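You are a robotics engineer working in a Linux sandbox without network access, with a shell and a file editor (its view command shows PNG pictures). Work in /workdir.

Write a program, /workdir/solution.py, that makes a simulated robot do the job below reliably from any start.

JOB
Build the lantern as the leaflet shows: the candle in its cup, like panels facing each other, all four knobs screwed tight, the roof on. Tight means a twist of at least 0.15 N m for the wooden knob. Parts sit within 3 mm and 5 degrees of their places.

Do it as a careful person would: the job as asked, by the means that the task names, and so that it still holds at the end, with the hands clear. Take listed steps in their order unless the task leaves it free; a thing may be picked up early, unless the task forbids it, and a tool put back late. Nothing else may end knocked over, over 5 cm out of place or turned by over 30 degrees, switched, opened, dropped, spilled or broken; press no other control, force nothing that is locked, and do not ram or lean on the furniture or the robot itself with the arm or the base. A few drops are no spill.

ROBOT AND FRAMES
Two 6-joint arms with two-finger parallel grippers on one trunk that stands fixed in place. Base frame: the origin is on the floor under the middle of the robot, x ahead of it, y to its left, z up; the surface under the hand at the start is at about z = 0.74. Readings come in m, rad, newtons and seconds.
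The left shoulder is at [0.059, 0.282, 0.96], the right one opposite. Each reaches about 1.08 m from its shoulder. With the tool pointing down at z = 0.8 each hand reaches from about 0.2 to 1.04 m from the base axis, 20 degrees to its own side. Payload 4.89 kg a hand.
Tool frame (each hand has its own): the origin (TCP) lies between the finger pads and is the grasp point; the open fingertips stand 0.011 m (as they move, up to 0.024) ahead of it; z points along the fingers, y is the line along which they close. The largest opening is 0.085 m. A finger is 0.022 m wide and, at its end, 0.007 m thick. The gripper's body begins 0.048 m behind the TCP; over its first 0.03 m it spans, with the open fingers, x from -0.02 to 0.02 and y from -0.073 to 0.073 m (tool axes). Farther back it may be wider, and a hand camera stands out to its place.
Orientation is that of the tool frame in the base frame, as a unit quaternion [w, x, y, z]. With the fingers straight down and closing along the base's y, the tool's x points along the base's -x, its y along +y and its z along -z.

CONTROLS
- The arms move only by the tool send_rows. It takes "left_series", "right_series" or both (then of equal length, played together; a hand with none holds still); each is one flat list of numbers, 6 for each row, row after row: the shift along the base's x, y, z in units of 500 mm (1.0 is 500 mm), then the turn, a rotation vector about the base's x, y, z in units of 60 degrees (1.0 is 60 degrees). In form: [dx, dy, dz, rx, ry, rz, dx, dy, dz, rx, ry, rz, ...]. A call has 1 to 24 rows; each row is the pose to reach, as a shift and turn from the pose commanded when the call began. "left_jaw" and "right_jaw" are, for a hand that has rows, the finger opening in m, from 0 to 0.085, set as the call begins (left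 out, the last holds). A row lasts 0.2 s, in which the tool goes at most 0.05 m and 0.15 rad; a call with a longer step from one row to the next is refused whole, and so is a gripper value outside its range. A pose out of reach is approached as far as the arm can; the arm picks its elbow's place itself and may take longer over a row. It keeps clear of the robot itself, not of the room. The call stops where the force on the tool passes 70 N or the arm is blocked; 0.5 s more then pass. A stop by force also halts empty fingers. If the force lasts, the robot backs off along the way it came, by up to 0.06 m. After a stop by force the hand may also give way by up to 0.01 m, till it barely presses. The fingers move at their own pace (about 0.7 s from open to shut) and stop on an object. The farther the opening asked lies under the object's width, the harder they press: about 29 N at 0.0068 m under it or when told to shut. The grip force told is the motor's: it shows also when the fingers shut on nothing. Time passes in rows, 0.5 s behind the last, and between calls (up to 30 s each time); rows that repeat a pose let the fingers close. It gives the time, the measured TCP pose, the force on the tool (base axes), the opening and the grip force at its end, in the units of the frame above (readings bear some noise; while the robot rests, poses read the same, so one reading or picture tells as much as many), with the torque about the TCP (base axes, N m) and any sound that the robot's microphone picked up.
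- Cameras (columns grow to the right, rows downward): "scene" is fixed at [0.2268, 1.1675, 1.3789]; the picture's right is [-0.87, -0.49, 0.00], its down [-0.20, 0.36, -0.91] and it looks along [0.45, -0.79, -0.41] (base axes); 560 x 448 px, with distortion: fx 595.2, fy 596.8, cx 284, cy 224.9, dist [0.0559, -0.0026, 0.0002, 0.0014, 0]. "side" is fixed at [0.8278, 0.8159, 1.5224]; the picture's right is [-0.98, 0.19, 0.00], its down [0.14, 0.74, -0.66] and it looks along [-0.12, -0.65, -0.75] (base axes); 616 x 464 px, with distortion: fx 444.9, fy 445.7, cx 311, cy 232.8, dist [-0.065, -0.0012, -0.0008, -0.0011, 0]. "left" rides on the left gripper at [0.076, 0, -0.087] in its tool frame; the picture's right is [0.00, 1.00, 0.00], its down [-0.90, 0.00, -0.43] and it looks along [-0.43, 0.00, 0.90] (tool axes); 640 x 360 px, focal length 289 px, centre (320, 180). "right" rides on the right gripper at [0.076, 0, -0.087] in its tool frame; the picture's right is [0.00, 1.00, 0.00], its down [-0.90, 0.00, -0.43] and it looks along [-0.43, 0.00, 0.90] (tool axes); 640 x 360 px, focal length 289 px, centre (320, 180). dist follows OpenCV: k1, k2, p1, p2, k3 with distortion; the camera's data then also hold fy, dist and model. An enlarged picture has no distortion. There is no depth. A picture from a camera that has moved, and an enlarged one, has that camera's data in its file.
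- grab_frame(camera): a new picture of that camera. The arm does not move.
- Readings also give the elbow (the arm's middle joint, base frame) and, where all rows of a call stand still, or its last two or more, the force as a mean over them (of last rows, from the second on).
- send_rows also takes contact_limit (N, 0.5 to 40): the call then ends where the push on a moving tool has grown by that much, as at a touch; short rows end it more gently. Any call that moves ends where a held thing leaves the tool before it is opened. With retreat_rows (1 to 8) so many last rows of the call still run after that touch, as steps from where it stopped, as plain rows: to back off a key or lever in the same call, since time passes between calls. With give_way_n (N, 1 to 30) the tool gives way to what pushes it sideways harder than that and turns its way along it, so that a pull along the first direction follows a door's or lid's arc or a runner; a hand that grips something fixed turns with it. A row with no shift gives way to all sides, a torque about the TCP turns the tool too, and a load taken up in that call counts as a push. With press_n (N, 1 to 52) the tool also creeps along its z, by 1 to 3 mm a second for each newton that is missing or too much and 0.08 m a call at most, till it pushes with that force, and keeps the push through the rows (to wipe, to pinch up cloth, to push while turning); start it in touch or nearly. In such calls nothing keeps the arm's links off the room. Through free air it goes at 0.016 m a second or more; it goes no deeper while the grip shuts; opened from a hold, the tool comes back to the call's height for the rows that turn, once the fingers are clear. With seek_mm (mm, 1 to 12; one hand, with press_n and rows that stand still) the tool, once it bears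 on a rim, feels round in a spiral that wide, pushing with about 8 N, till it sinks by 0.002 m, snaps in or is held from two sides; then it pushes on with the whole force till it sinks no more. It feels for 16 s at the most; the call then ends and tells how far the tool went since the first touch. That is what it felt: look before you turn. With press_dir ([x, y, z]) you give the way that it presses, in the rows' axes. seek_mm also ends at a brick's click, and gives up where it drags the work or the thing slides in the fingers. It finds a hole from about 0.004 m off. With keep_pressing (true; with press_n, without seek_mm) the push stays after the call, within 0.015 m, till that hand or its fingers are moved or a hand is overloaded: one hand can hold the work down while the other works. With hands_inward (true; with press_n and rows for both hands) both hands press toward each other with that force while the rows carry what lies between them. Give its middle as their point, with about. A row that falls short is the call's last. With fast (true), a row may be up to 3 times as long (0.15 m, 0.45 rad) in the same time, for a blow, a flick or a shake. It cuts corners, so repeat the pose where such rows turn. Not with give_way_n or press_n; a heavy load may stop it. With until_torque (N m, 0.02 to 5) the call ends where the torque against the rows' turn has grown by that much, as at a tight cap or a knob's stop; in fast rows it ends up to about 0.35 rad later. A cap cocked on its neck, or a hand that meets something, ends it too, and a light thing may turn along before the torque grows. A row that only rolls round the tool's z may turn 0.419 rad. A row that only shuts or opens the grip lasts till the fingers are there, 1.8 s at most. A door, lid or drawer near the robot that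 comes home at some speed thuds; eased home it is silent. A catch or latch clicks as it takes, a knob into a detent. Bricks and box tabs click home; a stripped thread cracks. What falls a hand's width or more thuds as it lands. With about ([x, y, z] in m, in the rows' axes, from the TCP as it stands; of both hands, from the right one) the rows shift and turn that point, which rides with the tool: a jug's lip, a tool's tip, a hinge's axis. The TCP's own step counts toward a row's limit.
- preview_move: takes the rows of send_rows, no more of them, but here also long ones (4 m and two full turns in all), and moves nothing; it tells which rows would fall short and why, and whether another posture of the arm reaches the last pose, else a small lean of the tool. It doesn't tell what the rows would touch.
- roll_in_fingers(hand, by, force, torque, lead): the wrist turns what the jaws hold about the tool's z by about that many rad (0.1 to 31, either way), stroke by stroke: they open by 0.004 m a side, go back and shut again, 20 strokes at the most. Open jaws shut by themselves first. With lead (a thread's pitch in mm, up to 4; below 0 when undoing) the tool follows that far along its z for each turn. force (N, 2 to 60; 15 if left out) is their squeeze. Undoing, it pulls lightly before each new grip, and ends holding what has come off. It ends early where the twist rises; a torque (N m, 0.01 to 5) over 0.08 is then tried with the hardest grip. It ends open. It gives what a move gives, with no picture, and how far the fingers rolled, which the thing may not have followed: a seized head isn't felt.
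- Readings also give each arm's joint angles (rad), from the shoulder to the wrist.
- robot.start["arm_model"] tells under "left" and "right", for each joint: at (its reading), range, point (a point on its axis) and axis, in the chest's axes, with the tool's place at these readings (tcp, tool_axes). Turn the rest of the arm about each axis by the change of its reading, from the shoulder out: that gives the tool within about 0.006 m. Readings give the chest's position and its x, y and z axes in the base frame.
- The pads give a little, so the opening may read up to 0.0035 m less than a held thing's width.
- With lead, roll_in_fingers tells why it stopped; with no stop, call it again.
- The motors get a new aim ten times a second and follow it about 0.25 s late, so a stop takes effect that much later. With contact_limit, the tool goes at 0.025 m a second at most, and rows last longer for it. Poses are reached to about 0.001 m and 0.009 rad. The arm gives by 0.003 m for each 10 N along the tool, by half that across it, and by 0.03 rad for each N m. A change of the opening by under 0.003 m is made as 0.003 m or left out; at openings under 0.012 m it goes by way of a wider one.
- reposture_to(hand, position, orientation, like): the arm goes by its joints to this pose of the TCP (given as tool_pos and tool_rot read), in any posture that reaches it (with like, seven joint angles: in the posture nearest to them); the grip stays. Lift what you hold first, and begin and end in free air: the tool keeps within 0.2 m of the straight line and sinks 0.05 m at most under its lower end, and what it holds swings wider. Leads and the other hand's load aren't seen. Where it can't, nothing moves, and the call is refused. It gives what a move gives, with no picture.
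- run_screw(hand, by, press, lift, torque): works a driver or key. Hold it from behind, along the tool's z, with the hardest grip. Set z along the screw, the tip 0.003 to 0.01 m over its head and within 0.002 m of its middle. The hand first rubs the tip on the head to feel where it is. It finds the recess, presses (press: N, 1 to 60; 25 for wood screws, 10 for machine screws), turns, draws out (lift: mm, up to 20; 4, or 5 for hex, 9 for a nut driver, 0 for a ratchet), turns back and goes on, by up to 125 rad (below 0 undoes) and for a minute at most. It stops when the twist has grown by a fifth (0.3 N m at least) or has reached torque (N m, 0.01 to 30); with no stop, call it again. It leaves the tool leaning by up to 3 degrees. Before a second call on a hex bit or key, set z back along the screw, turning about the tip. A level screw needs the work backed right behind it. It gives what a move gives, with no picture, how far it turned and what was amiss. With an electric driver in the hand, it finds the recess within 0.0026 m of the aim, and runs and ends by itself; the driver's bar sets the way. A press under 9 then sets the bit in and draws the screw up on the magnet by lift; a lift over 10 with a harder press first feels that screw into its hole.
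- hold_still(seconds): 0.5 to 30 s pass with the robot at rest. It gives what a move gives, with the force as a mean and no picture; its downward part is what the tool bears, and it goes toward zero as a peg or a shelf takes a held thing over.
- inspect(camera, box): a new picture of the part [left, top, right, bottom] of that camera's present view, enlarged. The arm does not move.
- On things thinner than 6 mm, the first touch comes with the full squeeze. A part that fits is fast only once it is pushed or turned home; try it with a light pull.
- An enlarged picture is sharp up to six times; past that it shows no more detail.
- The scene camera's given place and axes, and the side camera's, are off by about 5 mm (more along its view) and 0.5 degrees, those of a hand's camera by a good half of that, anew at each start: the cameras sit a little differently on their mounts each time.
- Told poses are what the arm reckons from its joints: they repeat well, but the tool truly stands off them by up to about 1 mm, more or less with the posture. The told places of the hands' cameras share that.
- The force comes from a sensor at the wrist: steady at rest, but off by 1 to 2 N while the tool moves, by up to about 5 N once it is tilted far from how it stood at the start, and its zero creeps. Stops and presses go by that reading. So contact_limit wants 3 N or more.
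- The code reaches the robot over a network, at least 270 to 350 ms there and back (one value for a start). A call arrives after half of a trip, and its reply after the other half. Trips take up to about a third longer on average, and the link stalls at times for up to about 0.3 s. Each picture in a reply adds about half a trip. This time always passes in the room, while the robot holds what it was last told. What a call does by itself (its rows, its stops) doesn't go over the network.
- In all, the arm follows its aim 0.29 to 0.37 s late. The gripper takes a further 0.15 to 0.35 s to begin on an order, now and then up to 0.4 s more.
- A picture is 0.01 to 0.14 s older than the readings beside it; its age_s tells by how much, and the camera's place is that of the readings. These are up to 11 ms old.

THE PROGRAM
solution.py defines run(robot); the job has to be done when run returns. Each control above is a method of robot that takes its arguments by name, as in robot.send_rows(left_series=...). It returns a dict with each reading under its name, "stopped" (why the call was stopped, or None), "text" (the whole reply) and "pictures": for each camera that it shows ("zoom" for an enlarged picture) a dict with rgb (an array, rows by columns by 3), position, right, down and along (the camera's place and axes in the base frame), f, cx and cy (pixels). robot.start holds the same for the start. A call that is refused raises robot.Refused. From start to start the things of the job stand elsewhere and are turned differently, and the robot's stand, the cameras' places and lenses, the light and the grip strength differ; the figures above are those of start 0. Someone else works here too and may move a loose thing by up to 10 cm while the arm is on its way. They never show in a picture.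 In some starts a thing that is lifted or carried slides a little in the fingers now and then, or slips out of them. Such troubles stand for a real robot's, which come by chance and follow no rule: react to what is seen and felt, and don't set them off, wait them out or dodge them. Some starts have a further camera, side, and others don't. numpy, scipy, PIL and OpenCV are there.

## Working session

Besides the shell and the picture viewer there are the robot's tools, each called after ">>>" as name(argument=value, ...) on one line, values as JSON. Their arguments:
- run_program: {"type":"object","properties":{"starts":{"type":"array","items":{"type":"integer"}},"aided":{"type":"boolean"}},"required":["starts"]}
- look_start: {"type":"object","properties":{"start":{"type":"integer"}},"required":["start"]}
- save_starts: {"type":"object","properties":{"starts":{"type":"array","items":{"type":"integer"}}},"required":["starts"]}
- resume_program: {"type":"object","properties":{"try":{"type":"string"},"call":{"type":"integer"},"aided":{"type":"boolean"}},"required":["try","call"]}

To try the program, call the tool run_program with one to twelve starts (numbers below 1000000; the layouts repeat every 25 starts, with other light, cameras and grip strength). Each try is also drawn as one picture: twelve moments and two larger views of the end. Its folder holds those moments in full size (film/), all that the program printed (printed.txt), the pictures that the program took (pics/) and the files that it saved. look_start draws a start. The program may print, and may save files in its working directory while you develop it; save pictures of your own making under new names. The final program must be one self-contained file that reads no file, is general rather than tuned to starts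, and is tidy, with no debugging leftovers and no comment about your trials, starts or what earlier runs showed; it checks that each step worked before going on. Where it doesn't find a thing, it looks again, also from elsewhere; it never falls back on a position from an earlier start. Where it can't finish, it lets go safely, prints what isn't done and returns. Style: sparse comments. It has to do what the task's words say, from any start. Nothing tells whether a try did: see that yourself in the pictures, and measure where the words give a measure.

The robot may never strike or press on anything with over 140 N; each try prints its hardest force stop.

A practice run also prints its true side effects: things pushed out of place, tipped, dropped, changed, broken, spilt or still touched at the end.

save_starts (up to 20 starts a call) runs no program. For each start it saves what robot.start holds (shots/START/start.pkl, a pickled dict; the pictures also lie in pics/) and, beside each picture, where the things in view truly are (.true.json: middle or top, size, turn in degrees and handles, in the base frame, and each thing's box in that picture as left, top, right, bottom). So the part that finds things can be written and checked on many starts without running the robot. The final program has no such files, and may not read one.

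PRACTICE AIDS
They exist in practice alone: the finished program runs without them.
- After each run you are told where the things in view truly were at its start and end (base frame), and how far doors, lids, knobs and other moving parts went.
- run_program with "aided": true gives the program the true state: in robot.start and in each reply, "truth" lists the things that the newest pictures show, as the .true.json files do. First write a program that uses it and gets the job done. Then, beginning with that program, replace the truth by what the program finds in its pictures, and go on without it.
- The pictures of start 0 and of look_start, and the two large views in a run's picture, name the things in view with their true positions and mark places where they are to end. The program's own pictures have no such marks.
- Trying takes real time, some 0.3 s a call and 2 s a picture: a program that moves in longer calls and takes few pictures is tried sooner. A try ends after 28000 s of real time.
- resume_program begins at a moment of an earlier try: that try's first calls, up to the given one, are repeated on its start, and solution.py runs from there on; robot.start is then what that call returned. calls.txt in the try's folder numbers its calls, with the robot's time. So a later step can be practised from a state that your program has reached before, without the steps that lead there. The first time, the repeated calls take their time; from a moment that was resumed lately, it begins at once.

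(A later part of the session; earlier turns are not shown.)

```bash
cd /workdir && ls && wc -l src/*.py && cat src/a_geometry.py src/b_parts.py
```

```text
build.py
dev
exp
lay.py
lg.py
m1.png
m2.png
mont.py
pics
runs
shots
sm.py
solution.py
src
start0
  236 src/a_geometry.py
  163 src/b_parts.py
  280 src/c_vision.py
   95 src/d_search.py
  168 src/e_arm.py
  277 src/f_plan.py
  475 src/g_job.py
 1694 total
"""Builds the lantern kit: cup, candle, posts, panels, top frame, knobs and roof."""
import collections
import copy
import functools
import itertools

import cv2
import numpy as np
from scipy import ndimage
from scipy.spatial import ConvexHull
from scipy.spatial.transform import Rotation

MM = 0.001
DEG = np.pi / 180
TABLE = 0.74
HANDS = ("left", "right")
UP = np.array([0.0, 0.0, 1.0])


# ---------------------------------------------------------------- poses

def pose(position=(0, 0, 0), turn=(0, 0, 0)):
    T = np.eye(4)
    T[:3, :3] = Rotation.from_rotvec(turn).as_matrix()
    T[:3, 3] = position
    return T


def shift(x=0.0, y=0.0, z=0.0):
    T = np.eye(4)
    T[:3, 3] = x, y, z
    return T


def turn_about(axis, angle):
    i, j = (axis + 1) % 3, (axis + 2) % 3
    T = np.eye(4)
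    T[i, i] = T[j, j] = np.cos(angle)
    T[j, i] = np.sin(angle)
    T[i, j] = -T[j, i]
    return T


def rot_x(angle):
    return turn_about(0, angle)


def rot_y(angle):
    return turn_about(1, angle)


def rot_z(angle):
    return turn_about(2, angle)


def inv(T):
    out = np.eye(4)
    out[:3, :3] = T[:3, :3].T
    out[:3, 3] = -T[:3, :3].T @ T[:3, 3]
    return out


def apply(T, points):
    return np.asarray(points) @ T[:3, :3].T + T[:3, 3]


def offset(A, B):
    """Shift and turn that take A to B, in the axes both are given in."""
    return np.r_[B[:3, 3] - A[:3, 3], Rotation.from_matrix(B[:3, :3] @ A[:3, :3].T).as_rotvec()]


def moved(T, twist):
    out = pose(turn=twist[3:]) @ T
    out[:3, 3] = T[:3, 3] + twist[:3]
    return out


def raised(T, height):
    return shift(z=height) @ T


def heading(T):
    return np.arctan2(T[1, 0], T[0, 0])


def lean(T):
    return np.arccos(np.clip(T[2, 2], -1, 1))


def wrap(angle, period=2 * np.pi):
    return (angle + period / 2) % period - period / 2


def norm(v):
    return np.linalg.norm(v, axis=-1)


# ---------------------------------------------------------------- shapes

def ring(radius, z, sides=32, at=(0, 0)):
    a = (np.arange(sides) + 0.5) * 2 * np.pi / sides
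    return np.c_[at[0] + radius * np.cos(a), at[1] + radius * np.sin(a), np.full(sides, z)]


def square(side, z, at=(0, 0)):
    return ring(side / np.sqrt(2), z, 4, at)


def box(xs, ys, zs):
    return np.array(list(itertools.product(xs, ys, zs)), float)


def loop(points):
    return list(zip(points, np.roll(points, -1, axis=0)))


def facets(*rings):
    """The edges of a faceted body through these rings."""
    return sum((loop(r) for r in rings), []) + [e for a, b in zip(rings, rings[1:]) for e in zip(a, b)]


def quarters(points):
    return [apply(rot_z(k * np.pi / 2), points) for k in range(4)]


class Solid:
    """A convex body, as its bounding planes."""

    def __init__(self, vertices):
        self.vertices = vertices
        planes = ConvexHull(vertices).equations
        self.planes = planes[np.unique(planes.round(6), axis=0, return_index=True)[1]]
        self.middle = vertices.mean(0)
        self.radius = norm(vertices - self.middle).max()

    def distance(self, points):
        return (points @ self.planes[:, :3].T + self.planes[:, 3]).max(-1)

    def hides(self, eye, points, margin):
        rays = points - eye
        to_middle = self.middle - eye
        near = np.flatnonzero(norm(np.cross(rays, to_middle)) < (self.radius + abs(margin)) * norm(rays))
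        hidden = np.zeros(len(points), bool)
        if len(near):
            height = self.planes[:, :3] @ eye + self.planes[:, 3] - margin
            rate = rays[near] @ self.planes[:, :3].T
            rate[np.abs(rate) < 1e-12] = 1e-12
            t = -height / rate
            hidden[near] = np.where(rate < 0, t, 0).max(1).clip(0) < np.where(rate > 0, t, 1).min(1).clip(None, 1)
        return hidden


class Shape:
    """A rigid part, given in mm: convex solids, crisp edges, and upright cones whose outline shows."""

    def __init__(self, solids, edges=(), cones=(), spacing=3.0, period=90):
        self.solids = [Solid(np.asarray(v, float) * MM) for v in solids]
        self.cones = np.array(cones, float).reshape(-1, 6) * MM
        self.spacing = spacing * MM
        self.period = period * DEG
        self.vertices = np.vstack([s.vertices for s in self.solids])
        self.planes = np.vstack([s.planes for s in self.solids])
        self.first_vertices = np.cumsum([0] + [len(s.vertices) for s in self.solids[:-1]])
        self.first_planes = np.cumsum([0] + [len(s.planes) for s in self.solids[:-1]])
        self.middle = (self.vertices.min(0) + self.vertices.max(0)) / 2
        self.radius = norm(self.vertices - self.middle).max()
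        self.height = self.vertices[:, 2].max()
        self.points, self.tangents = self.sample([(np.multiply(a, MM), np.multiply(b, MM)) for a, b in edges])

    def sample(self, edges):
        points, tangents = [np.zeros((0, 3))], [np.zeros((0, 3))]
        for a, b in edges:
            n = max(1, int(norm(b - a) / self.spacing + 0.37))
            points.append(a + np.outer((np.arange(n) + 0.5) / n, b - a))
            tangents.append(np.tile((b - a) / norm(b - a), (n, 1)))
        return np.vstack(points), np.vstack(tangents)

    def hides(self, eye, points, margin):
        hidden = np.zeros(len(points), bool)
        for solid in self.solids:
            hidden |= solid.hides(eye, points, margin)
        return hidden

    def distance(self, points):
        return np.min([s.distance(points) for s in self.solids], axis=0)

    def separations(self, other, T):
        """How far each solid of the other shape, at pose T, stays beyond a face of each of these."""
        heights = self.planes[:, :3] @ apply(T, other.vertices).T + self.planes[:, 3:]
        return np.maximum.reduceat(np.minimum.reduceat(heights, other.first_vertices, 1), self.first_planes, 0)

    def outline(self, eye):
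        """Points and tangents of the edges that are seen from eye (in the shape's frame)."""
        lines = []
        for x, y, r0, z0, r1, z1 in self.cones:
            dx, dy = eye[0] - x, eye[1] - y
            cosine = (r0 + (r1 - r0) * (eye[2] - z0) / (z1 - z0)) / max(np.hypot(dx, dy), 1e-9)
            if abs(cosine) < 1:
                for a in np.arctan2(dy, dx) + np.array([-1, 1]) * np.arccos(cosine):
                    lines.append([np.array([x + r * np.cos(a), y + r * np.sin(a), z]) for r, z in ((r0, z0), (r1, z1))])
        points, tangents = self.sample(lines)
        points, tangents = np.vstack([self.points, points]), np.vstack([self.tangents, tangents])
        rays = points - eye
        seen = ~self.hides(eye, points, -0.1 * MM) & (norm(np.cross(rays, tangents)) > 0.15 * norm(rays))
        return points[seen], tangents[seen]


def joined(bodies, period=90):
    """One shape of several upright ones, each given with its pose."""
    whole = Shape([apply(T, solid.vertices) / MM for shape, T in bodies for solid in shape.solids], period=period)
    whole.points = np.vstack([apply(T, shape.points) for shape, T in bodies])
    whole.tangents = np.vstack([shape.tangents @ T[:3, :3].T for shape, T in bodies])
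    whole.cones = np.vstack([shape.cones + [T[0, 3], T[1, 3], 0, T[2, 3], 0, T[2, 3]] for shape, T in bodies])
    return whole


def gap(a, A, b, B):
    """A lower bound on the distance between two shapes."""
    T = inv(A) @ B
    rough = norm(apply(T, b.middle) - a.middle) - a.radius - b.radius
    return rough if rough > 0.03 else np.maximum(a.separations(b, T), b.separations(a, inv(T)).T).min()


def lowest(shape, T):
    return (shape.vertices @ T[2, :3]).min() + T[2, 3]


def highest(shape, T):
    return (shape.vertices @ T[2, :3]).max() + T[2, 3]


def line(A, B, step=0.035, turn=0.11):
    """Poses on the straight way from A (left out) to B."""
    twist = offset(A, B)
    count = int(max(norm(twist[:3]) / step, norm(twist[3:]) / turn)) + 1
    return [moved(A, twist * (k + 1) / count) for k in range(count)]


# ---------------------------------------------------------------- the gripper and the kit

MOUNT = shift(0.0763, 0, -0.0872) @ rot_y(-25.48 * DEG) @ rot_z(np.pi / 2)


def fingertip(opening):
    """How far the fingertips stand ahead of the tool's origin."""
    return np.sqrt(0.0572 ** 2 - (opening / 2 - 0.005) ** 2) - 0.0327


def finger_solids(opening_mm):
    y, tip = opening_mm / 2, fingertip(opening_mm * MM) / MM
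    knuckle = 62 + 8 * (opening_mm / 85) ** 0.5
    finger = [box((-11, 11), (y, y + 7), (tip - 37.5, tip)),
              box((-8, 8), (y + 7, y + 13.5), (tip - 40, tip - 6)),
              np.vstack([box((-14, 14), (y + 3, y + 14), (tip - 39,)), box((-18, 18), (y + 2, y + 34), (tip - 48,)),
                         box((-20, 20), (6, knuckle), (-62 - y / 2, -78 - y / 3))])]
    return finger + [v * [1, -1, 1] for v in finger]


@functools.cache
def fingers(opening_mm):
    return Shape(finger_solids(opening_mm))


@functools.cache
def gripper(opening_mm):
    """Fingers, palm, wrist and camera in the tool frame."""
    palm = np.vstack([box((-20, 20), (-20, 20), (-48,)), box((-20, 20), (-42, 42), (-75, -100))])
    wrist = np.vstack([ring(39, -99, 12), ring(41, -300, 12)])
    camera = np.vstack([box((64, 99), (-13, 13), (-82, -115)), box((36,), (-6, 6), (-115, -128))])
    return Shape(finger_solids(opening_mm) + [palm, wrist, camera, box((-56, -30), (-15, 15), (-82, -121))])


def make_pads():
    """The edges of the wide open finger pads that the hand's own camera sees."""
    a = np.linspace(0, np.pi / 2, 4)
    corner = np.c_[6.4 + 4.55 * np.cos(a), 0 * a, 5.45 + 4.55 * np.sin(a)]
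    rim = np.vstack([(10.95, 0, -27.5), corner, corner[::-1] * [-1, 1, 1], (-10.95, 0, -14)])
    edges = []
    for side in (1, -1):
        face, inner, outer = (rim + [0, side * y, 0] for y in (42.92, 44.64, 49.72))
        edges += loop(face)[4:9] + [inner[:2], outer[:2], (inner[0], outer[0]), (inner[2], outer[2])]
    return Shape([box((-20, 20), (-20, 20), (-200, -160))], edges, spacing=1.2)


PADS = make_pads()

RODS = square(108.2, 0)[:, :2]
BOARD, ROD_TOP, POST_LENGTH, PANEL_HEIGHT, FRAME_HEIGHT = 26.0, 150.0, 110.0, 105.0, 12.0


def make_base():
    solids = [box((-80, 80), (-80, 80), (0, 2)), box((-78.2, 78.2), (-78.2, 78.2), (2, BOARD))]
    edges = facets(square(156.4, 2), square(156.4, BOARD)) + loop(square(159.4, 0)) + loop(ring(26.8, BOARD))
    cones = []
    for at in RODS:
        solids.append(np.vstack([ring(2.6, BOARD, 12, at), ring(2.6, ROD_TOP, 12, at)]))
        edges += loop(square(25.2, BOARD, at)) + loop(ring(2.3, ROD_TOP, 12, at)) + loop(ring(2.95, 143, 12, at))
        cones += [(*at, 2.6, BOARD, 2.6, 143), (*at, 2.95, 143, 2.95, 149)]
    return Shape(solids, edges, cones, spacing=4)


def make_cup():
    edges = loop(ring(26, 0)) + loop(ring(26, 18)) + loop(ring(23.2, 18))
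    return Shape([np.vstack([ring(26, 0), ring(26, 18)])], edges, [(0, 0, 26, 0, 26, 18)], period=0)


def make_candle():
    solids = [np.vstack([ring(21, 0), ring(21, 58), ring(20, 59.2)]), np.vstack([ring(3, 59, 8), ring(1, 76, 8)])]
    return Shape(solids, loop(ring(21, 0)) + loop(ring(20, 59.2)), [(0, 0, 21, 0, 21, 58), (0, 0, 3.5, 66, 0.8, 76)],
                 period=0)


def make_post():
    section = np.vstack(quarters([(12, -3.6, 0), (7, -3.6, 0), (7, 3.6, 0), (12, 3.6, 0), (12, 12, 0)]))
    solids = [box((-7, 7), (-7, 7), (0, POST_LENGTH))] + quarters(box((3.6, 12), (3.6, 12), (0, POST_LENGTH)))
    bores = loop(ring(3.67, 0, 16)) + loop(ring(3.67, POST_LENGTH, 16))
    return Shape(solids, facets(section, section + [0, 0, POST_LENGTH]) + bores, spacing=2.5)


def make_panel():
    half = np.array([(44.2, 0, 0), (46.5, 0, 2.3), (46.5, 0, PANEL_HEIGHT - 2.3), (44.2, 0, PANEL_HEIGHT)])
    layers = [np.vstack([half, half[::-1] * [-1, 1, 1]]) + [0, y, 0] for y in np.linspace(-3, 3, 9)]
    across = [edge for a, b in zip(layers[1:-2], layers[2:-1]) for edge in zip(a, b)]
    return Shape([np.vstack(layers[::8])], loop(layers[0]) + loop(layers[8]) + across, spacing=7, period=180)


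def make_frame():
    edges = facets(square(150, 0), square(150, FRAME_HEIGHT)) + facets(square(66, 0), square(66, FRAME_HEIGHT))
    edges += sum((loop(ring(3.65, FRAME_HEIGHT, 12, at)) for at in RODS), [])
    return Shape(quarters(box((33, 75), (-75, 75), (0, FRAME_HEIGHT))), edges, spacing=4)


def make_knob():
    rings = [ring(r, z, 8) for r, z in ((9.2, 0), (13.55, 4.4), (13.55, 19), (7, 26))]
    return Shape([np.vstack(rings)], facets(*rings), spacing=2, period=45)


def make_roof():
    rings = [square(76, 7), square(76, 11), square(22, 37)]
    finial = np.vstack([ring(11, 45), ring(11, 59), ring(7, 62)])
    return Shape([np.vstack(rings), finial, box((-32, 32), (-32, 32), (0, 7))], facets(*rings) + loop(ring(11, 45)),
                 [(0, 0, 11, 45, 11, 57), (0, 0, 6, 37, 6, 45)])


def make_rack():
    rings = [box((-84.5,), (-56, 56), (z,)).tolist() + box((84.5,), (56, -56), (z,)).tolist() for z in (0, 24)]
    rings = np.array(rings)
    return Shape([np.vstack(rings), box((-107, 107), (-12, 12), (0, 6))], facets(*rings), spacing=4, period=180)


def make_leaflet():
    sheet = np.array([(-74, -210, 0), (-74, 210, 0), (74, 210, 257), (74, -210, 257)])
    return Shape([np.vstack([sheet, sheet[2:] * [1, 1, 0]])], loop(sheet), spacing=8, period=360)


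class Kind:
    """A sort of thing. Its colour is given against the table's; its sites are poses whose y the jaws close along.

    The hand's camera has to stay sight (mm) away from its axis to tell how it is held."""

    def __init__(self, name, shape, colour, count=1, width=0.0, sites=(), bites=(), sight=0.0, tipped=()):
        self.name, self.shape, self.colour, self.count, self.width = name, shape, colour, count, width * MM
        self.turns = np.array([rot_z(a) for a in np.arange(0, 6.28, shape.period or 15 * DEG)])
        self.rests = [(np.eye(4), shape.period)] + [(self.resting(T), 2 * np.pi) for T in tipped]
        grasps, costs = [], []
        for turn, (rank, site), flip, tilt, (shallow, bite) in itertools.product(
                self.turns, enumerate(sites), (0, np.pi), np.arange(48) * 7.5 * DEG, enumerate(bites)):
            grasp = turn @ site @ rot_y(tilt) @ rot_z(flip) @ shift(z=bite * MM - fingertip(self.width))
            if norm((grasp @ MOUNT)[:2, 3]) >= sight * MM:
                grasps.append(grasp)
                costs.append(0.1 * rank + 0.3 * shallow)
        single = np.unique(np.round(grasps, 4) + 0.0, axis=0, return_index=True)[1]
        self.grasps, self.costs = np.array(grasps)[single], np.array(costs)[single]

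    def resting(self, T):
        x, y, _ = apply(T, self.shape.middle)
        return shift(-x, -y, -lowest(self.shape, T)) @ T


def site(x=0.0, y=0.0, z=0.0):
    return shift(x * MM, y * MM, z * MM)


LEAFLET = Kind("leaflet", make_leaflet(), (0.0, -0.13, -0.02))
RACK = Kind("rack", make_rack(), None)
BASE = Kind("base", make_base(), (-0.79, 0.17, -0.04), 1, 5.3,
            [site(*RODS[0], 128) @ rot_z(turn * DEG) for turn in (45, 75, 15, 135, 105, -15)], [18])
CUP = Kind("cup", make_cup(), (-0.35, -0.2, -0.03), 1, 52, [site(z=10)], [4.5, 2, -0.5])
CANDLE = Kind("candle", make_candle(), (0.04, 0.03, 0.01), 1, 42, [site(z=42)], [13, 6])
POST = Kind("post", make_post(), (-0.19, -0.07, -0.02), 4, 24, [site(z=94)], [14, 7])
ARCHED, CROSSED = (Kind(name, make_panel(), colour, 2, 6, [site(x, 0, 96) for x in (0, 18, -18)], [12, 6], 70)
                   for name, colour in (("arched panel", (-1.1, -0.1, -0.03)), ("crossed panel", (-0.68, -0.03, 0.12))))
FRAME = Kind("top frame", make_frame(), (-0.65, 0.2, -0.04), 1, 42, [site(x, 54, 6) for x in (0, 10, -10)],
             [4.4, 3, 1.5, 0, -1.5])
KNOB = Kind("knob", make_knob(), (-0.06, 0.2, 0.03), 4, 25, [site(z=12)], [8.5, 5, 2])
ROOF = Kind("roof", make_roof(), (-0.2, -0.17, -0.03), 1, 22,
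            [site(z=54) @ rot_z(turn * DEG) for turn in (0, 15, -15, 30, -30, 45)], [11, 7, 4])
SLOTS = [site(x, 0, 6) @ rot_z(np.pi / 2) for x in (-63, -21, 21, 63)]
FULL_RACK = Kind("rack", joined([(RACK.shape, np.eye(4))] + [(ARCHED.shape, slot) for slot in SLOTS], 180), None)
```

```bash
cd /workdir && cat src/c_vision.py
```

```text
# ---------------------------------------------------------------- pictures and model fitting

MOUNT_SPREAD = np.array([3 * MM] * 3 + [0.3 * DEG] * 3)
RESTING = np.array([0.02, 0.02, 0.001, 0.002, 0.002, 0.3])


class View:
    """A hand camera's picture, with the tool's pose and the camera's true place on the tool."""

    def __init__(self, picture, mount, opening):
        told = np.eye(4)
        told[:3, :3] = Rotation.from_matrix(np.c_[picture["right"], picture["down"], picture["along"]]).as_matrix()
        told[:3, 3] = picture["position"]
        self.tool = told @ inv(MOUNT)
        self.mount = mount
        self.fingers = fingers(round(max(opening, 0) / MM))
        self.f = picture["f"]
        self.centre = np.array([picture["cx"], picture["cy"]]) - 0.5
        self.rgb = np.asarray(picture["rgb"])
        self.size = np.array(self.rgb.shape[1::-1])
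        self.image = cv2.GaussianBlur(self.rgb.astype(np.float32), (0, 0), 0.8)
        self.edges, self.noise = self.find_edges()
        self.fields = {}

    @property
    def camera(self):
        return self.tool @ self.mount

    def in_tool(self):
        """The same picture, with the tool's frame for the world."""
        view = copy.copy(self)
        view.tool = np.eye(4)
        return view

    def project(self, points):
        q = apply(inv(self.camera), points)
        return q[..., :2] / np.maximum(q[..., 2:], 1e-4) * self.f + self.centre

    def scale(self, point):
        """Pixels to the metre at this point."""
        return self.f / max(apply(inv(self.camera), point)[2], 0.02)

    def shows(self, pixels, border=3):
        return (pixels > border).all(-1) & (pixels < self.size - 1 - border).all(-1)

    def read(self, image, pixels):
        grid = pixels.reshape(len(pixels), -1, 2).astype(np.float32)
        out = np.vstack([cv2.remap(image, grid[k:k + 30000], None, cv2.INTER_LINEAR, borderMode=cv2.BORDER_REPLICATE)
                         for k in range(0, len(grid), 30000)])
        return out.reshape(pixels.shape[:-1] + image.shape[2:])

    def find_edges(self):
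        """Thin edges as unit vectors of twice their normal's angle, and the noise in the gradient."""
        gx, gy = (cv2.Sobel(self.image, cv2.CV_32F, *d, scale=1 / 8) for d in ((1, 0), (0, 1)))
        double = np.dstack([(gx * gx - gy * gy).sum(2), 2 * (gx * gy).sum(2)])
        power = norm(double) + 1e-6
        noise = max(1.0, 3 * float(np.sqrt(np.quantile(power[::4, ::4], 0.3))))
        angle = np.arctan2(double[..., 1], double[..., 0]) / 2
        x, y = np.meshgrid(*(np.arange(n, dtype=np.float32) for n in self.size))
        ridge = np.ones(power.shape, bool)
        for s in (-1, 1):
            ridge &= power >= cv2.remap(power, x + s * np.cos(angle), y + s * np.sin(angle), cv2.INTER_LINEAR)
        return double * (ridge / (power + 4 * noise ** 2))[..., None], noise

    def free_of_gripper(self):
        free = np.ones(self.rgb.shape[:2], np.uint8)
        for solid in self.fingers.solids:
            corners = self.project(apply(self.tool, solid.vertices)).clip(-2e4, 2e4)
            cv2.fillConvexPoly(free, cv2.convexHull(corners.astype(np.int32)), 0)
        return cv2.erode(free, np.ones((2 * int(self.f / 100) + 1,) * 2, np.uint8))

    def colours(self):
        return np.log(cv2.GaussianBlur(self.image, (0, 0), 0.8) + 12)

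    def bare(self):
        """The pixels that show empty table top, and the table's colour."""
        slope = np.sqrt(sum(cv2.Sobel(self.colours, cv2.CV_32F, *d, scale=1 / 8) ** 2 for d in ((1, 0), (0, 1))).mean(2))
        smooth = (slope < max(0.012, 4 * np.quantile(slope[::4, ::4], 0.1))) * self.free_of_gripper
        count, labels, stats, _ = cv2.connectedComponentsWithStats(cv2.erode(smooth, np.ones((3, 3))), connectivity=4)
        pixels = self.project(grid(0.5, 0.01) * [0.4, 1, 1] + [0.85, 0, TABLE])
        x, y = pixels[self.shows(pixels)].astype(int).T
        votes = np.bincount(labels[y, x], minlength=count) * (np.arange(count) > 0)
        table = np.median(self.colours[labels == votes.argmax()], axis=0)
        bare = np.zeros(count, np.uint8)
        for label in np.flatnonzero((stats[:, 4] > 1500) & (votes > 0)):
            bare[label] = np.std(np.median(self.colours[labels == label], axis=0) - table) < 0.02
        return bare[labels], table

    def lookup(self, mask, points):
        pixels = self.project(points)
        x, y = np.moveaxis(np.round(pixels).clip(0, self.size - 1).astype(int), -1, 0)
        return self.shows(pixels) & (mask[y, x] > 0)

    def field(self, blur, masked):
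        """Edges spread over some pixels; the third channel tells where the picture counts."""
        blur = 2 ** (np.round(2 * np.log2(max(blur, 0.8))) / 2)
        if (blur, masked) not in self.fields:
            free = self.free_of_gripper.astype(np.float32) if masked else np.ones(self.rgb.shape[:2], np.float32)
            free[[0, -1]] = free[:, [0, -1]] = 0
            spread = cv2.GaussianBlur(self.edges * free[..., None], (0, 0), blur) * float(2.5 * blur)
            self.fields[blur, masked] = np.dstack([spread * (free / np.maximum(norm(spread), 1))[..., None], free])
        return self.fields[blur, masked]

    def normals(self, points, tangents):
        along = self.project(points + 1e-4 * tangents) - self.project(points)
        return along[:, ::-1] * [1, -1] / np.maximum(norm(along), 1e-9)[:, None]

    def nearest_edges(self, pixels, normals, reach):
        """Distance along each normal to the best edge, and how clear that edge is (0 to 1)."""
        steps = np.arange(-2 * np.ceil(reach) - 3, 2 * np.ceil(reach) + 4) / 2
        tangents = normals[:, ::-1] * [1, -1]
        grid = (pixels[:, None, None] + steps[:, None, None] * normals[:, None, None]
                + np.arange(-2, 3)[:, None] * tangents[:, None, None])
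        profile = self.read(self.image, grid).mean(2)
        slope = norm(profile[:, 2:] - profile[:, :-2])
        before, here, after = slope[:, :-2], slope[:, 1:-1], slope[:, 2:]
        steps = steps[2:-2]
        merit = (here >= after) * (here > before) * here / (here + 6 * self.noise) * np.exp(-(steps / reach) ** 2)
        best = np.arange(len(pixels)), merit.argmax(1)
        before, here, after = before[best], here[best], after[best]
        distance = steps[best[1]] + 0.25 * ((before - after) / np.minimum(before - 2 * here + after, -1e-6)).clip(-1, 1)
        return distance, (merit[best] > 0) * here ** 2 / (here ** 2 + (1.5 * self.noise) ** 2)


def visible_outline(view, shape, T, others):
    eye = view.camera[:3, 3]
    points, tangents = shape.outline(apply(inv(T), eye))
    world = apply(T, points)
    seen = view.shows(view.project(world)) if len(points) else np.zeros(0, bool)
    for other, P in others + ([] if shape is PADS else [(view.fingers, view.tool)]):
        if seen.any():
            back = inv(P)
            seen[seen] = ~other.hides(apply(back, eye), apply(back, world[seen]), 0.7 * MM)
    return points[seen], tangents[seen]


def edge_support(view, points, tangents, shifts, blur, masked):
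    """Summed edge response, and the number of points that count, for each shift of an outline."""
    field = view.field(blur, masked)
    nx, ny = view.normals(points + shifts.mean(0), tangents).T
    back = inv(view.camera)
    a, b = apply(back, points).astype(np.float32), (shifts @ back[:3, :3].T).astype(np.float32)
    zoom = np.float32(view.f) / np.maximum(a[:, 2] + b[:, 2:], np.float32(0.01))
    u, v = ((a[:, k] + b[:, k:k + 1]) * zoom + np.float32(view.centre[k]) for k in (0, 1))
    found = cv2.remap(field, u, v, cv2.INTER_LINEAR)
    return found[..., 0] @ (nx * nx - ny * ny) + found[..., 1] @ (2 * nx * ny), found[..., 2].sum(1)


def best_guess(views, shape, guesses, shifts, step, others, masked=True):
    """Of all the guessed poses, each under all the shifts, the one that most edges agree with, and its merit."""
    best, most = guesses[0], -np.inf
    for T in guesses:
        support, count = np.zeros(len(shifts)), np.zeros(len(shifts))
        for view in views:
            points, tangents = visible_outline(view, shape, T, others)
            if len(points) > 4:
                thin = slice(None, None, 1 + len(points) // 300)
                s, n = edge_support(view, apply(T, points[thin]), tangents[thin] @ T[:3, :3].T, shifts,
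                                    0.6 * step * view.scale(apply(T, shape.middle)), masked)
                support += s
                count += n
        merit = support / np.maximum(count, max(0.7 * count.max(), 0.2 * min(len(shape.points), 300) * len(views)))
        if merit.max() > most:
            best, most = shift(*shifts[merit.argmax()]) @ T, merit.max()
    return best, most


def grid(reach, step, a=(1, 0, 0), b=(0, 1, 0)):
    ticks = np.arange(-round(reach / step), round(reach / step) + 1) * step
    return (ticks[:, None, None] * np.asarray(a) + ticks[:, None] * np.asarray(b)).reshape(-1, 3)


class Matches:
    """Edge points of a shape, each with the line in the picture that it was found on."""

    def __init__(self, view, shape, T, others, reach):
        self.view = view
        self.points, tangents = visible_outline(view, shape, T, others)
        if not len(self.points):
            return
        world = apply(T, self.points)
        pixels = view.project(world)
        self.normals = view.normals(world, tangents @ T[:3, :3].T)
        reach = max(2.0, reach * view.scale(world.mean(0)))
        distance, self.clear = view.nearest_edges(pixels, self.normals, reach)
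        self.lines = (pixels * self.normals).sum(1) + distance
        self.width = reach / 2

    def equations(self, T):
        """Residuals (pixels), their weights, and their change with the point's place."""
        camera = self.view.camera
        world = apply(T, self.points)
        q = apply(inv(camera), world)
        residual = self.lines - (self.view.project(world) * self.normals).sum(1)
        slope = np.c_[self.normals, -(self.normals * q[:, :2]).sum(1) / q[:, 2]] * self.view.f / q[:, 2:]
        return residual, self.clear / (1 + (residual / self.width) ** 2) ** 2, slope @ camera[:3, :3].T, world


class Fit:
    """A shape's pose, fitted to the edges in some views; quality is the share of its edges found."""

    def __init__(self, views, shape, T, spread=RESTING, others=(), reach=1.5 * MM, prior=None, axes=None):
        prior = T if prior is None else prior
        axes = np.kron(np.eye(2), np.eye(3) if axes is None else axes)
        stiffness = axes @ np.diag(spread ** -2.0) @ axes.T
        self.pose, self.quality, self.count = T, 0.0, 0
        for share in (1, 0.7, 0.45, 0.3, 0.2):
            self.matches = [m for m in (Matches(v, shape, self.pose, list(others), share * reach) for v in views)
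                            if len(m.points)]
            if not self.matches:
                return
            for _ in range(3):
                A, b = stiffness.copy(), stiffness @ offset(self.pose, prior)
                for match in self.matches:
                    residual, weight, slope, world = match.equations(self.pose)
                    J = np.c_[slope, np.cross(world - self.pose[:3, 3], slope)]
                    A += J.T @ (J * weight[:, None]) / 2
                    b += J.T @ (weight * residual) / 2
                self.pose = moved(self.pose, np.linalg.solve(A, b))
        for match in self.matches:
            match.trust = match.equations(self.pose)[1]
        weights = np.concatenate([m.trust for m in self.matches])
        self.quality, self.count = weights.mean(), len(weights)


def locate(views, shape, T, reach, swing, others=(), spread=RESTING):
    """Fits a shape that lies within reach (m) and swing (rad) of pose T, at that height."""
    others = list(others)
    step = max(reach / 14, 0.6 * MM, 0.8 / max(v.scale(T[:3, 3]) for v in views))
    while True:
        width = max(norm(shape.vertices[:, :2]).max(), shape.radius * np.sin(lean(T)))
        turns = round(swing * width / step / 1.5)
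        guesses = [moved(T, [0, 0, 0, 0, 0, a]) for a in np.arange(-turns, turns + 1) * swing / max(turns, 1)]
        T = best_guess(views, shape, guesses, grid(reach, step), step, others)[0]
        if step <= 1.5 * MM:
            return Fit(views, shape, T, spread, others, 1.5 * step + 0.5 * MM)
        reach, swing, step = 2 * step, min(swing, 3 * step / width), max(step / 3, 1.2 * MM)


def calibrate(mount, groups):
    """Corrects a camera's mount (in place) from groups of fits; each group saw one thing at rest."""
    poses = [fits[0].pose for fits, _, _ in groups]
    size = 6 + 6 * len(groups)
    for width in (30, 10, 4, 2, 1.5, 1.5):
        A, b = np.zeros((size, size)), np.zeros(size)
        A[:6, :6] = np.diag(MOUNT_SPREAD ** -2.0)
        b[:6] = A[:6, :6] @ offset(mount, MOUNT)
        for k, (fits, prior, spread) in enumerate(groups):
            own = np.arange(6 + 6 * k, 12 + 6 * k)
            A[own, own] = spread ** -2.0
            b[own] = spread ** -2.0 * offset(poses[k], prior)
            both = np.r_[0:6, own]
            for fit in fits:
                for match in fit.matches:
                    residual, _, slope, world = match.equations(poses[k])
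                    weight = match.trust / (1 + (residual / width) ** 2) * 30 / max(match.trust.sum(), 30)
                    tool, eye = match.view.tool[:3, :3], match.view.camera[:3, 3]
                    J = np.c_[-slope @ tool, -np.cross(world - eye, slope) @ tool,
                              slope, np.cross(world - poses[k][:3, 3], slope)]
                    A[np.ix_(both, both)] += J.T @ (J * weight[:, None])
                    b[both] += J.T @ (weight * residual)
        change = np.linalg.solve(A, b)
        mount[:] = moved(mount, change[:6])
        poses = [moved(T, change[6 + 6 * k:12 + 6 * k]) for k, T in enumerate(poses)]
    return poses


def fit_pads(views):
    """Finds the open pads in the hand's own pictures, as a group for calibrate."""
    views = [v.in_tool() for v in views]
    spread = np.array([3 * MM] * 3 + [0.3 * DEG] * 3)
    guesses = [best_guess(views, PADS, [shift(z=z)], grid(13 * MM, 0.6 * MM), 0.6 * MM, [], masked=False)[0]
               for z in np.arange(-12, 13, 1.5) * MM]
    best = max((Fit(views, PADS, T, spread, reach=0.8 * MM) for T in guesses), key=lambda fit: fit.quality)
    return [Fit(views, PADS, best.pose, spread, reach=0.6 * MM)], np.eye(4), np.array([0.1 * MM] * 3 + [0.002] * 3)
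```

```bash
cd /workdir && cat src/d_search.py src/e_arm.py
```

```text
# ---------------------------------------------------------------- finding things

CELL = 3 * MM
CELLS = np.dstack(np.meshgrid(np.arange(0.45, 1.35, CELL), np.arange(-0.9, 0.9, CELL), [TABLE], indexing="ij"))
TINT_AXES = np.array([[1, 1, 1], [3, 0, -3], [-1.5, 3, -1.5]]) / 3
TINT_SPREAD = np.array([0.35, 0.07, 0.04])


def likeness(view, kind, colours):
    if kind.colour is None:
        return 1.0
    return np.exp(-0.5 * norm(((colours - view.bare[1]) @ TINT_AXES.T - kind.colour) / TINT_SPREAD) ** 2)


def colour_match(views, kind, T, others):
    """How well the colour inside a shape's outline suits its kind (0 to 1)."""
    shares = []
    for view in views:
        points = visible_outline(view, kind.shape, T, others)[0]
        if len(points) > 10:
            pixels = view.project(apply(T, kind.shape.middle + 0.8 * (points - kind.shape.middle)))
            shares.append(likeness(view, kind, np.median(view.read(view.colours, pixels), axis=0)))
    return np.median(shares) if shares else 0.0


def footprint(shape, T):
    """The bounding lines of a shape's shadow on the table."""
    return ConvexHull(apply(T, shape.vertices)[:, :2]).equations


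def outside(lines, points):
    return (points[..., :2] @ lines[:, :2].T + lines[:, 2]).max(-1)


def clear_views(views, point, others, most=5):
    """The nearest views in which nothing hides this point."""
    point = np.array([point])
    views = [v for v in views if v.lookup(v.free_of_gripper, point)[0] and not any(
        shape.hides(apply(inv(T), v.camera[:3, 3]), apply(inv(T), point), 0)[0] for shape, T in others)]
    return sorted(views, key=lambda v: -v.scale(point[0]))[:most]


class Survey:
    """Views of the whole table, and where in them it is bare."""

    def __init__(self, views):
        self.views = views
        bare = sum(v.lookup(v.bare[0], CELLS).astype(int) for v in views)
        rows, columns = (np.flatnonzero((bare >= 2).sum(axis) > 0.15 / CELL) for axis in (1, 0))
        self.corners = CELLS[rows[0], columns[0], :2] - 4 * MM, CELLS[rows[-1], columns[-1], :2] + 4 * MM
        self.room = ndimage.distance_transform_edt(bare == 0) * CELL
        self.room[((CELLS[..., :2] < self.corners[0]) | (CELLS[..., :2] > self.corners[1])).any(-1)] = 0

    def spots(self, kind, rest, stride, others):
        """The cells where a thing may lie: not bare, not taken by another, and of its colour."""
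        inner = -footprint(kind.shape, rest)[:, 2].max()
        spots = CELLS[::stride, ::stride][self.room[::stride, ::stride] > 0.8 * inner]
        for other in others:
            spots = spots[outside(footprint(*other), spots) > 0.5 * inner]
        if len(spots) and stride == 1:
            middles = spots + apply(rest, kind.shape.middle)
            suits = [likeness(v, kind, v.read(v.colours, v.project(middles))) * v.lookup(v.free_of_gripper, middles)
                     for v in self.views]
            spots = spots[np.sort(suits, axis=0)[-2] > 0.3]
        return spots

    def search(self, kind, rests, others, tries):
        """The best fits of a kind in any of these resting poses; each has a score from edges and colour."""
        shape, guesses = kind.shape, []
        for rest, period in rests:
            width = norm(apply(rest, shape.vertices)[:, :2]).max()
            stride = 1 + (width > 0.08) + (width > 0.2)
            spots = self.spots(kind, rest, stride, others)
            tiles = np.floor(spots[:, :2] / (0.04 * stride)) @ [1000, 1]
            turns = np.linspace(0, period, 1 + int(period * width / (1.6 * stride * CELL)), endpoint=False)
            for tile in np.unique(tiles):
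                middle = spots[tiles == tile].mean(0)
                near = clear_views(self.views, middle + apply(rest, shape.middle), others)
                if len(near) > 1:
                    poses = [shift(*middle) @ rot_z(turn) @ rest for turn in turns]
                    T, merit = best_guess(near, shape, poses, spots[tiles == tile] - middle, stride * CELL, others)
                    guesses.append((merit * np.sqrt(colour_match(near, kind, T, others)), T, near,
                                    1.5 * stride * CELL / width * (period > 0)))
        fits = []
        for _, T, near, swing in sorted(guesses, key=lambda guess: -guess[0]):
            if len(fits) < tries and not any(fit.score > 0.4 and gap(shape, T, shape, fit.pose) < -3 * MM for fit in fits):
                if kind is LEAFLET:
                    near, along = self.views, np.outer(np.arange(-0.2, 0.2, 0.004), T[:3, 1])
                    T = best_guess(near, shape, [locate(near, shape, T, 6 * MM, swing).pose], along, 0.006, [])[0]
                fits.append(locate(near, shape, T, 4 * MM, swing, others))
                fits[-1].score = (fits[-1].quality * min(1, fits[-1].count / (0.6 * len(shape.points)))
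                                  * np.sqrt(colour_match(near, kind, fits[-1].pose, others)))
        return sorted(fits, key=lambda fit: -fit.score)


# ---------------------------------------------------------------- the arms

SHOULDER = np.array([0.06, 0.42, 0.96])
UPPER_ARM, FOREARM, SIDESTEP, WRIST, TOOL = 0.425, 0.392, 0.134, 0.1, 0.2418
DOWN = rot_y(np.pi)
ROW_UNITS = np.array([0.5] * 3 + [60 * DEG] * 3)
WIDE_OPEN = 0.085
TURN_STEP = 0.5 * DEG


class Trouble(Exception):
    """Things are not as they were thought to be."""


def dot(a, b):
    return (a * b).sum(-1)


class Arm:
    """The geometry of one arm, with the elbow up."""

    def __init__(self, name):
        self.name = name
        self.side = 1 if name == "left" else -1
        self.mirror = np.array([1, self.side, 1])
        self.shoulder = SHOULDER * self.mirror

    def joints(self, T):
        x, z, position = (T[..., :3, k] * self.mirror for k in (0, 2, 3))
        wrist = position - TOOL * z - SHOULDER
        swing = np.arctan2(wrist[..., 1], wrist[..., 0]) + np.arcsin(SIDESTEP / norm(wrist[..., :2]).clip(SIDESTEP))
        ahead = np.stack([np.cos(swing), np.sin(swing), 0 * swing], -1)
        across = np.cross(UP, ahead)
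        link = np.cross(z, across)
        link /= norm(link).clip(1e-9)[..., None]
        out, up = dot(wrist - WRIST * link, ahead), (wrist - WRIST * link)[..., 2]
        elbow = np.arccos(((out ** 2 + up ** 2 - UPPER_ARM ** 2 - FOREARM ** 2) / (2 * UPPER_ARM * FOREARM)).clip(-1, 1))
        lift = np.arctan2(out, up) - np.arctan2(FOREARM * np.sin(elbow), UPPER_ARM + FOREARM * np.cos(elbow))
        return np.stack([swing, lift, elbow, np.arctan2(-link[..., 2], dot(link, ahead)),
                         np.arccos(-dot(z, across).clip(-1, 1)),
                         np.arctan2(-dot(x, np.cross(link, z)), -dot(x, link))], -1)

    def forward(self, joints):
        """The tool's pose, and points along the forearm and wrist."""
        swing, lift, elbow, pitch, bend, roll = joints
        ahead = np.array([np.cos(swing), np.sin(swing), 0])
        across = np.cross(UP, ahead)
        link = np.cos(pitch) * ahead - np.sin(pitch) * UP
        z = np.sin(bend) * np.cross(across, link) - np.cos(bend) * across
        x = -np.cos(roll) * link - np.sin(roll) * np.cross(link, z)
        steps = [SHOULDER + UPPER_ARM * (np.sin(lift) * ahead + np.cos(lift) * UP)]
        steps += [FOREARM / 8 * (np.sin(lift + elbow) * ahead + np.cos(lift + elbow) * UP)] * 8
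        steps += [-SIDESTEP / 3 * across] * 3 + [WRIST / 2 * link] * 2
        points = np.cumsum(steps, axis=0) * self.mirror
        x, z = x * self.mirror, z * self.mirror
        T = np.eye(4)
        T[:3] = np.c_[x, np.cross(z, x), z, points[-1] + TOOL * z]
        return T, points

    def strain(self, T):
        """0 where a pose is easy, about 1 at the end of a joint's range, infinite beyond."""
        _, _, elbow, _, bend, roll = np.moveaxis(self.joints(T), -1, 0)
        strain = ((35 - elbow / DEG).clip(0) / 24) ** 2 + ((np.abs(roll) - 2.0).clip(0) / 1.2) ** 2
        return np.where((elbow > 10 * DEG) & (np.abs(roll) < 2.97) & (np.sin(bend) > 0.35), strain, np.inf)

    def pulled_in(self, T):
        """The pose, drawn toward the shoulder as far as it takes to reach it."""
        inward = (self.shoulder - T[:3, 3]) * [1, 1, 0]
        options = np.array([shift(*(k * 4 * MM * inward / norm(inward))) @ T for k in range(60)])
        return options[np.argmax(self.joints(options)[:, 2] > 14 * DEG)]

    def sweep(self, A, B):
        """Poses on the way from A (left out) to B, with the joints turning evenly."""
        a, b = self.joints(A), self.joints(B)
        count = int(max(norm(B[:3, 3] - A[:3, 3]) / 0.04, np.abs(b - a).max() / 0.12)) + 1
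        while True:
            poses = [self.forward(a + (b - a) * k / count)[0] for k in range(count + 1)]
            if max(norm(offset(P, Q).reshape(2, 3) / [[0.042], [0.125]]).max() for P, Q in zip(poses, poses[1:])) <= 1:
                return poses[1:]
            count += 1 + count // 8


class Hand(Arm):
    """An arm with its gripper and camera; grip is the held thing's pose in the tool frame."""

    def __init__(self, robot, name):
        super().__init__(name)
        self.robot = robot
        self.mount = MOUNT.copy()
        self.held = self.grip = None
        self.note(robot.start)

    def note(self, reply):
        w, x, y, z = reply[f"{self.name}_tool_rot"]
        self.pose = pose(reply[f"{self.name}_tool_pos"], Rotation.from_quat([x, y, z, w]).as_rotvec())
        self.opening = reply[f"{self.name}_grip_width"]
        self.force = np.array(reply[f"{self.name}_force"])
        self.torque = np.array(reply[f"{self.name}_ft_torque"])
        self.stopped = reply["stopped"]
        if self.held and self.opening < self.held.kind.width - min(5 * MM, 0.7 * self.held.kind.width):
            name, self.held = self.held.kind.name, None
            raise Trouble(f"the {name} is not in the fingers")
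        return reply

    def follow(self, poses, jaw=None, **options):
        """Moves through the poses; tells whether it got to the end without a stop."""
        if jaw is not None:
            options[f"{self.name}_jaw"] = float(np.clip(jaw, 0, WIDE_OPEN))
        for k in range(0, len(poses), 22):
            rows = np.ravel([offset(self.pose, T) / ROW_UNITS for T in poses[k:k + 22]])
            self.note(self.robot.send_rows(**{f"{self.name}_series": rows.tolist()}, **options))
            dbg(self, 'rows', len(poses[k:k + 22]), options, poses[k:k + 22][-1])  # dbg
            if self.stopped:
                return False
        return True

    def move(self, poses, **options):
        if not self.follow(poses, **options):
            raise Trouble(f"the {self.name} hand was stopped ({self.stopped})")

    def snapped(self, T):
        """The arm only takes whole millimetre steps along the tool's axes: the nearest such place to T's."""
        return self.pose @ shift(*np.round(apply(inv(self.pose), T[:3, 3]) / MM) * MM)

    def creep(self, position, step=MM, limit=6):
        """Shifts the tool straight to a position in whole steps; tells whether it got there untouched."""
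        poses = [self.snapped(T) for T in line(shift(*self.pose[:3, 3]), shift(*position), 1.01 * step)]
        return self.follow(poses, contact_limit=limit)

    def square_up(self, goal):
        """Turns the tool as in goal, in the whole steps that the arm takes."""
        for _ in range(2):
            turn = np.round(offset(np.eye(4), inv(self.pose) @ goal)[3:] / TURN_STEP * 0.9) * TURN_STEP
            if turn.any():
                level = self.pose @ pose(turn=turn)
                self.move(line(self.pose, level, turn=0.04) + [level])

    def set_jaw(self, opening):
        self.follow([self.pose], jaw=opening)

    def view(self, picture):
        return View(picture, self.mount, self.opening)

    def look(self):
        view = self.view(self.robot.grab_frame(camera=self.name)["pictures"][self.name])
        self.pose = view.tool
        return view

    def enlarge(self, box):
        return self.view(self.robot.inspect(camera=self.name, box=[int(v) for v in box])["pictures"]["zoom"])

    def close_up(self, wide, points):
        """An enlarged picture of these points, from where the wide view was just taken."""
        pixels = wide.project(points).clip(0, wide.size)
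        middle, half = (pixels.max(0) + pixels.min(0)) / 2, np.ptp(pixels, axis=0) / 2 + 8
        half = wide.size * np.clip((half / wide.size).max(), 1 / 10, 1 / 2)
        middle = middle.clip(half, wide.size - half)
        return self.enlarge([*(middle - half), *(middle + half)])

    def calibrate(self):
        """Finds the camera's true place from its view of the open fingers; tells whether that worked."""
        group = fit_pads([self.enlarge(box) for box in ((50, 205, 290, 340), (350, 205, 590, 340))])
        dbg('calibrate', self.name, group[0][0].quality)  # dbg
        if group[0][0].quality > 0.65:
            calibrate(self.mount, [group])
        return group[0][0].quality > 0.65
```

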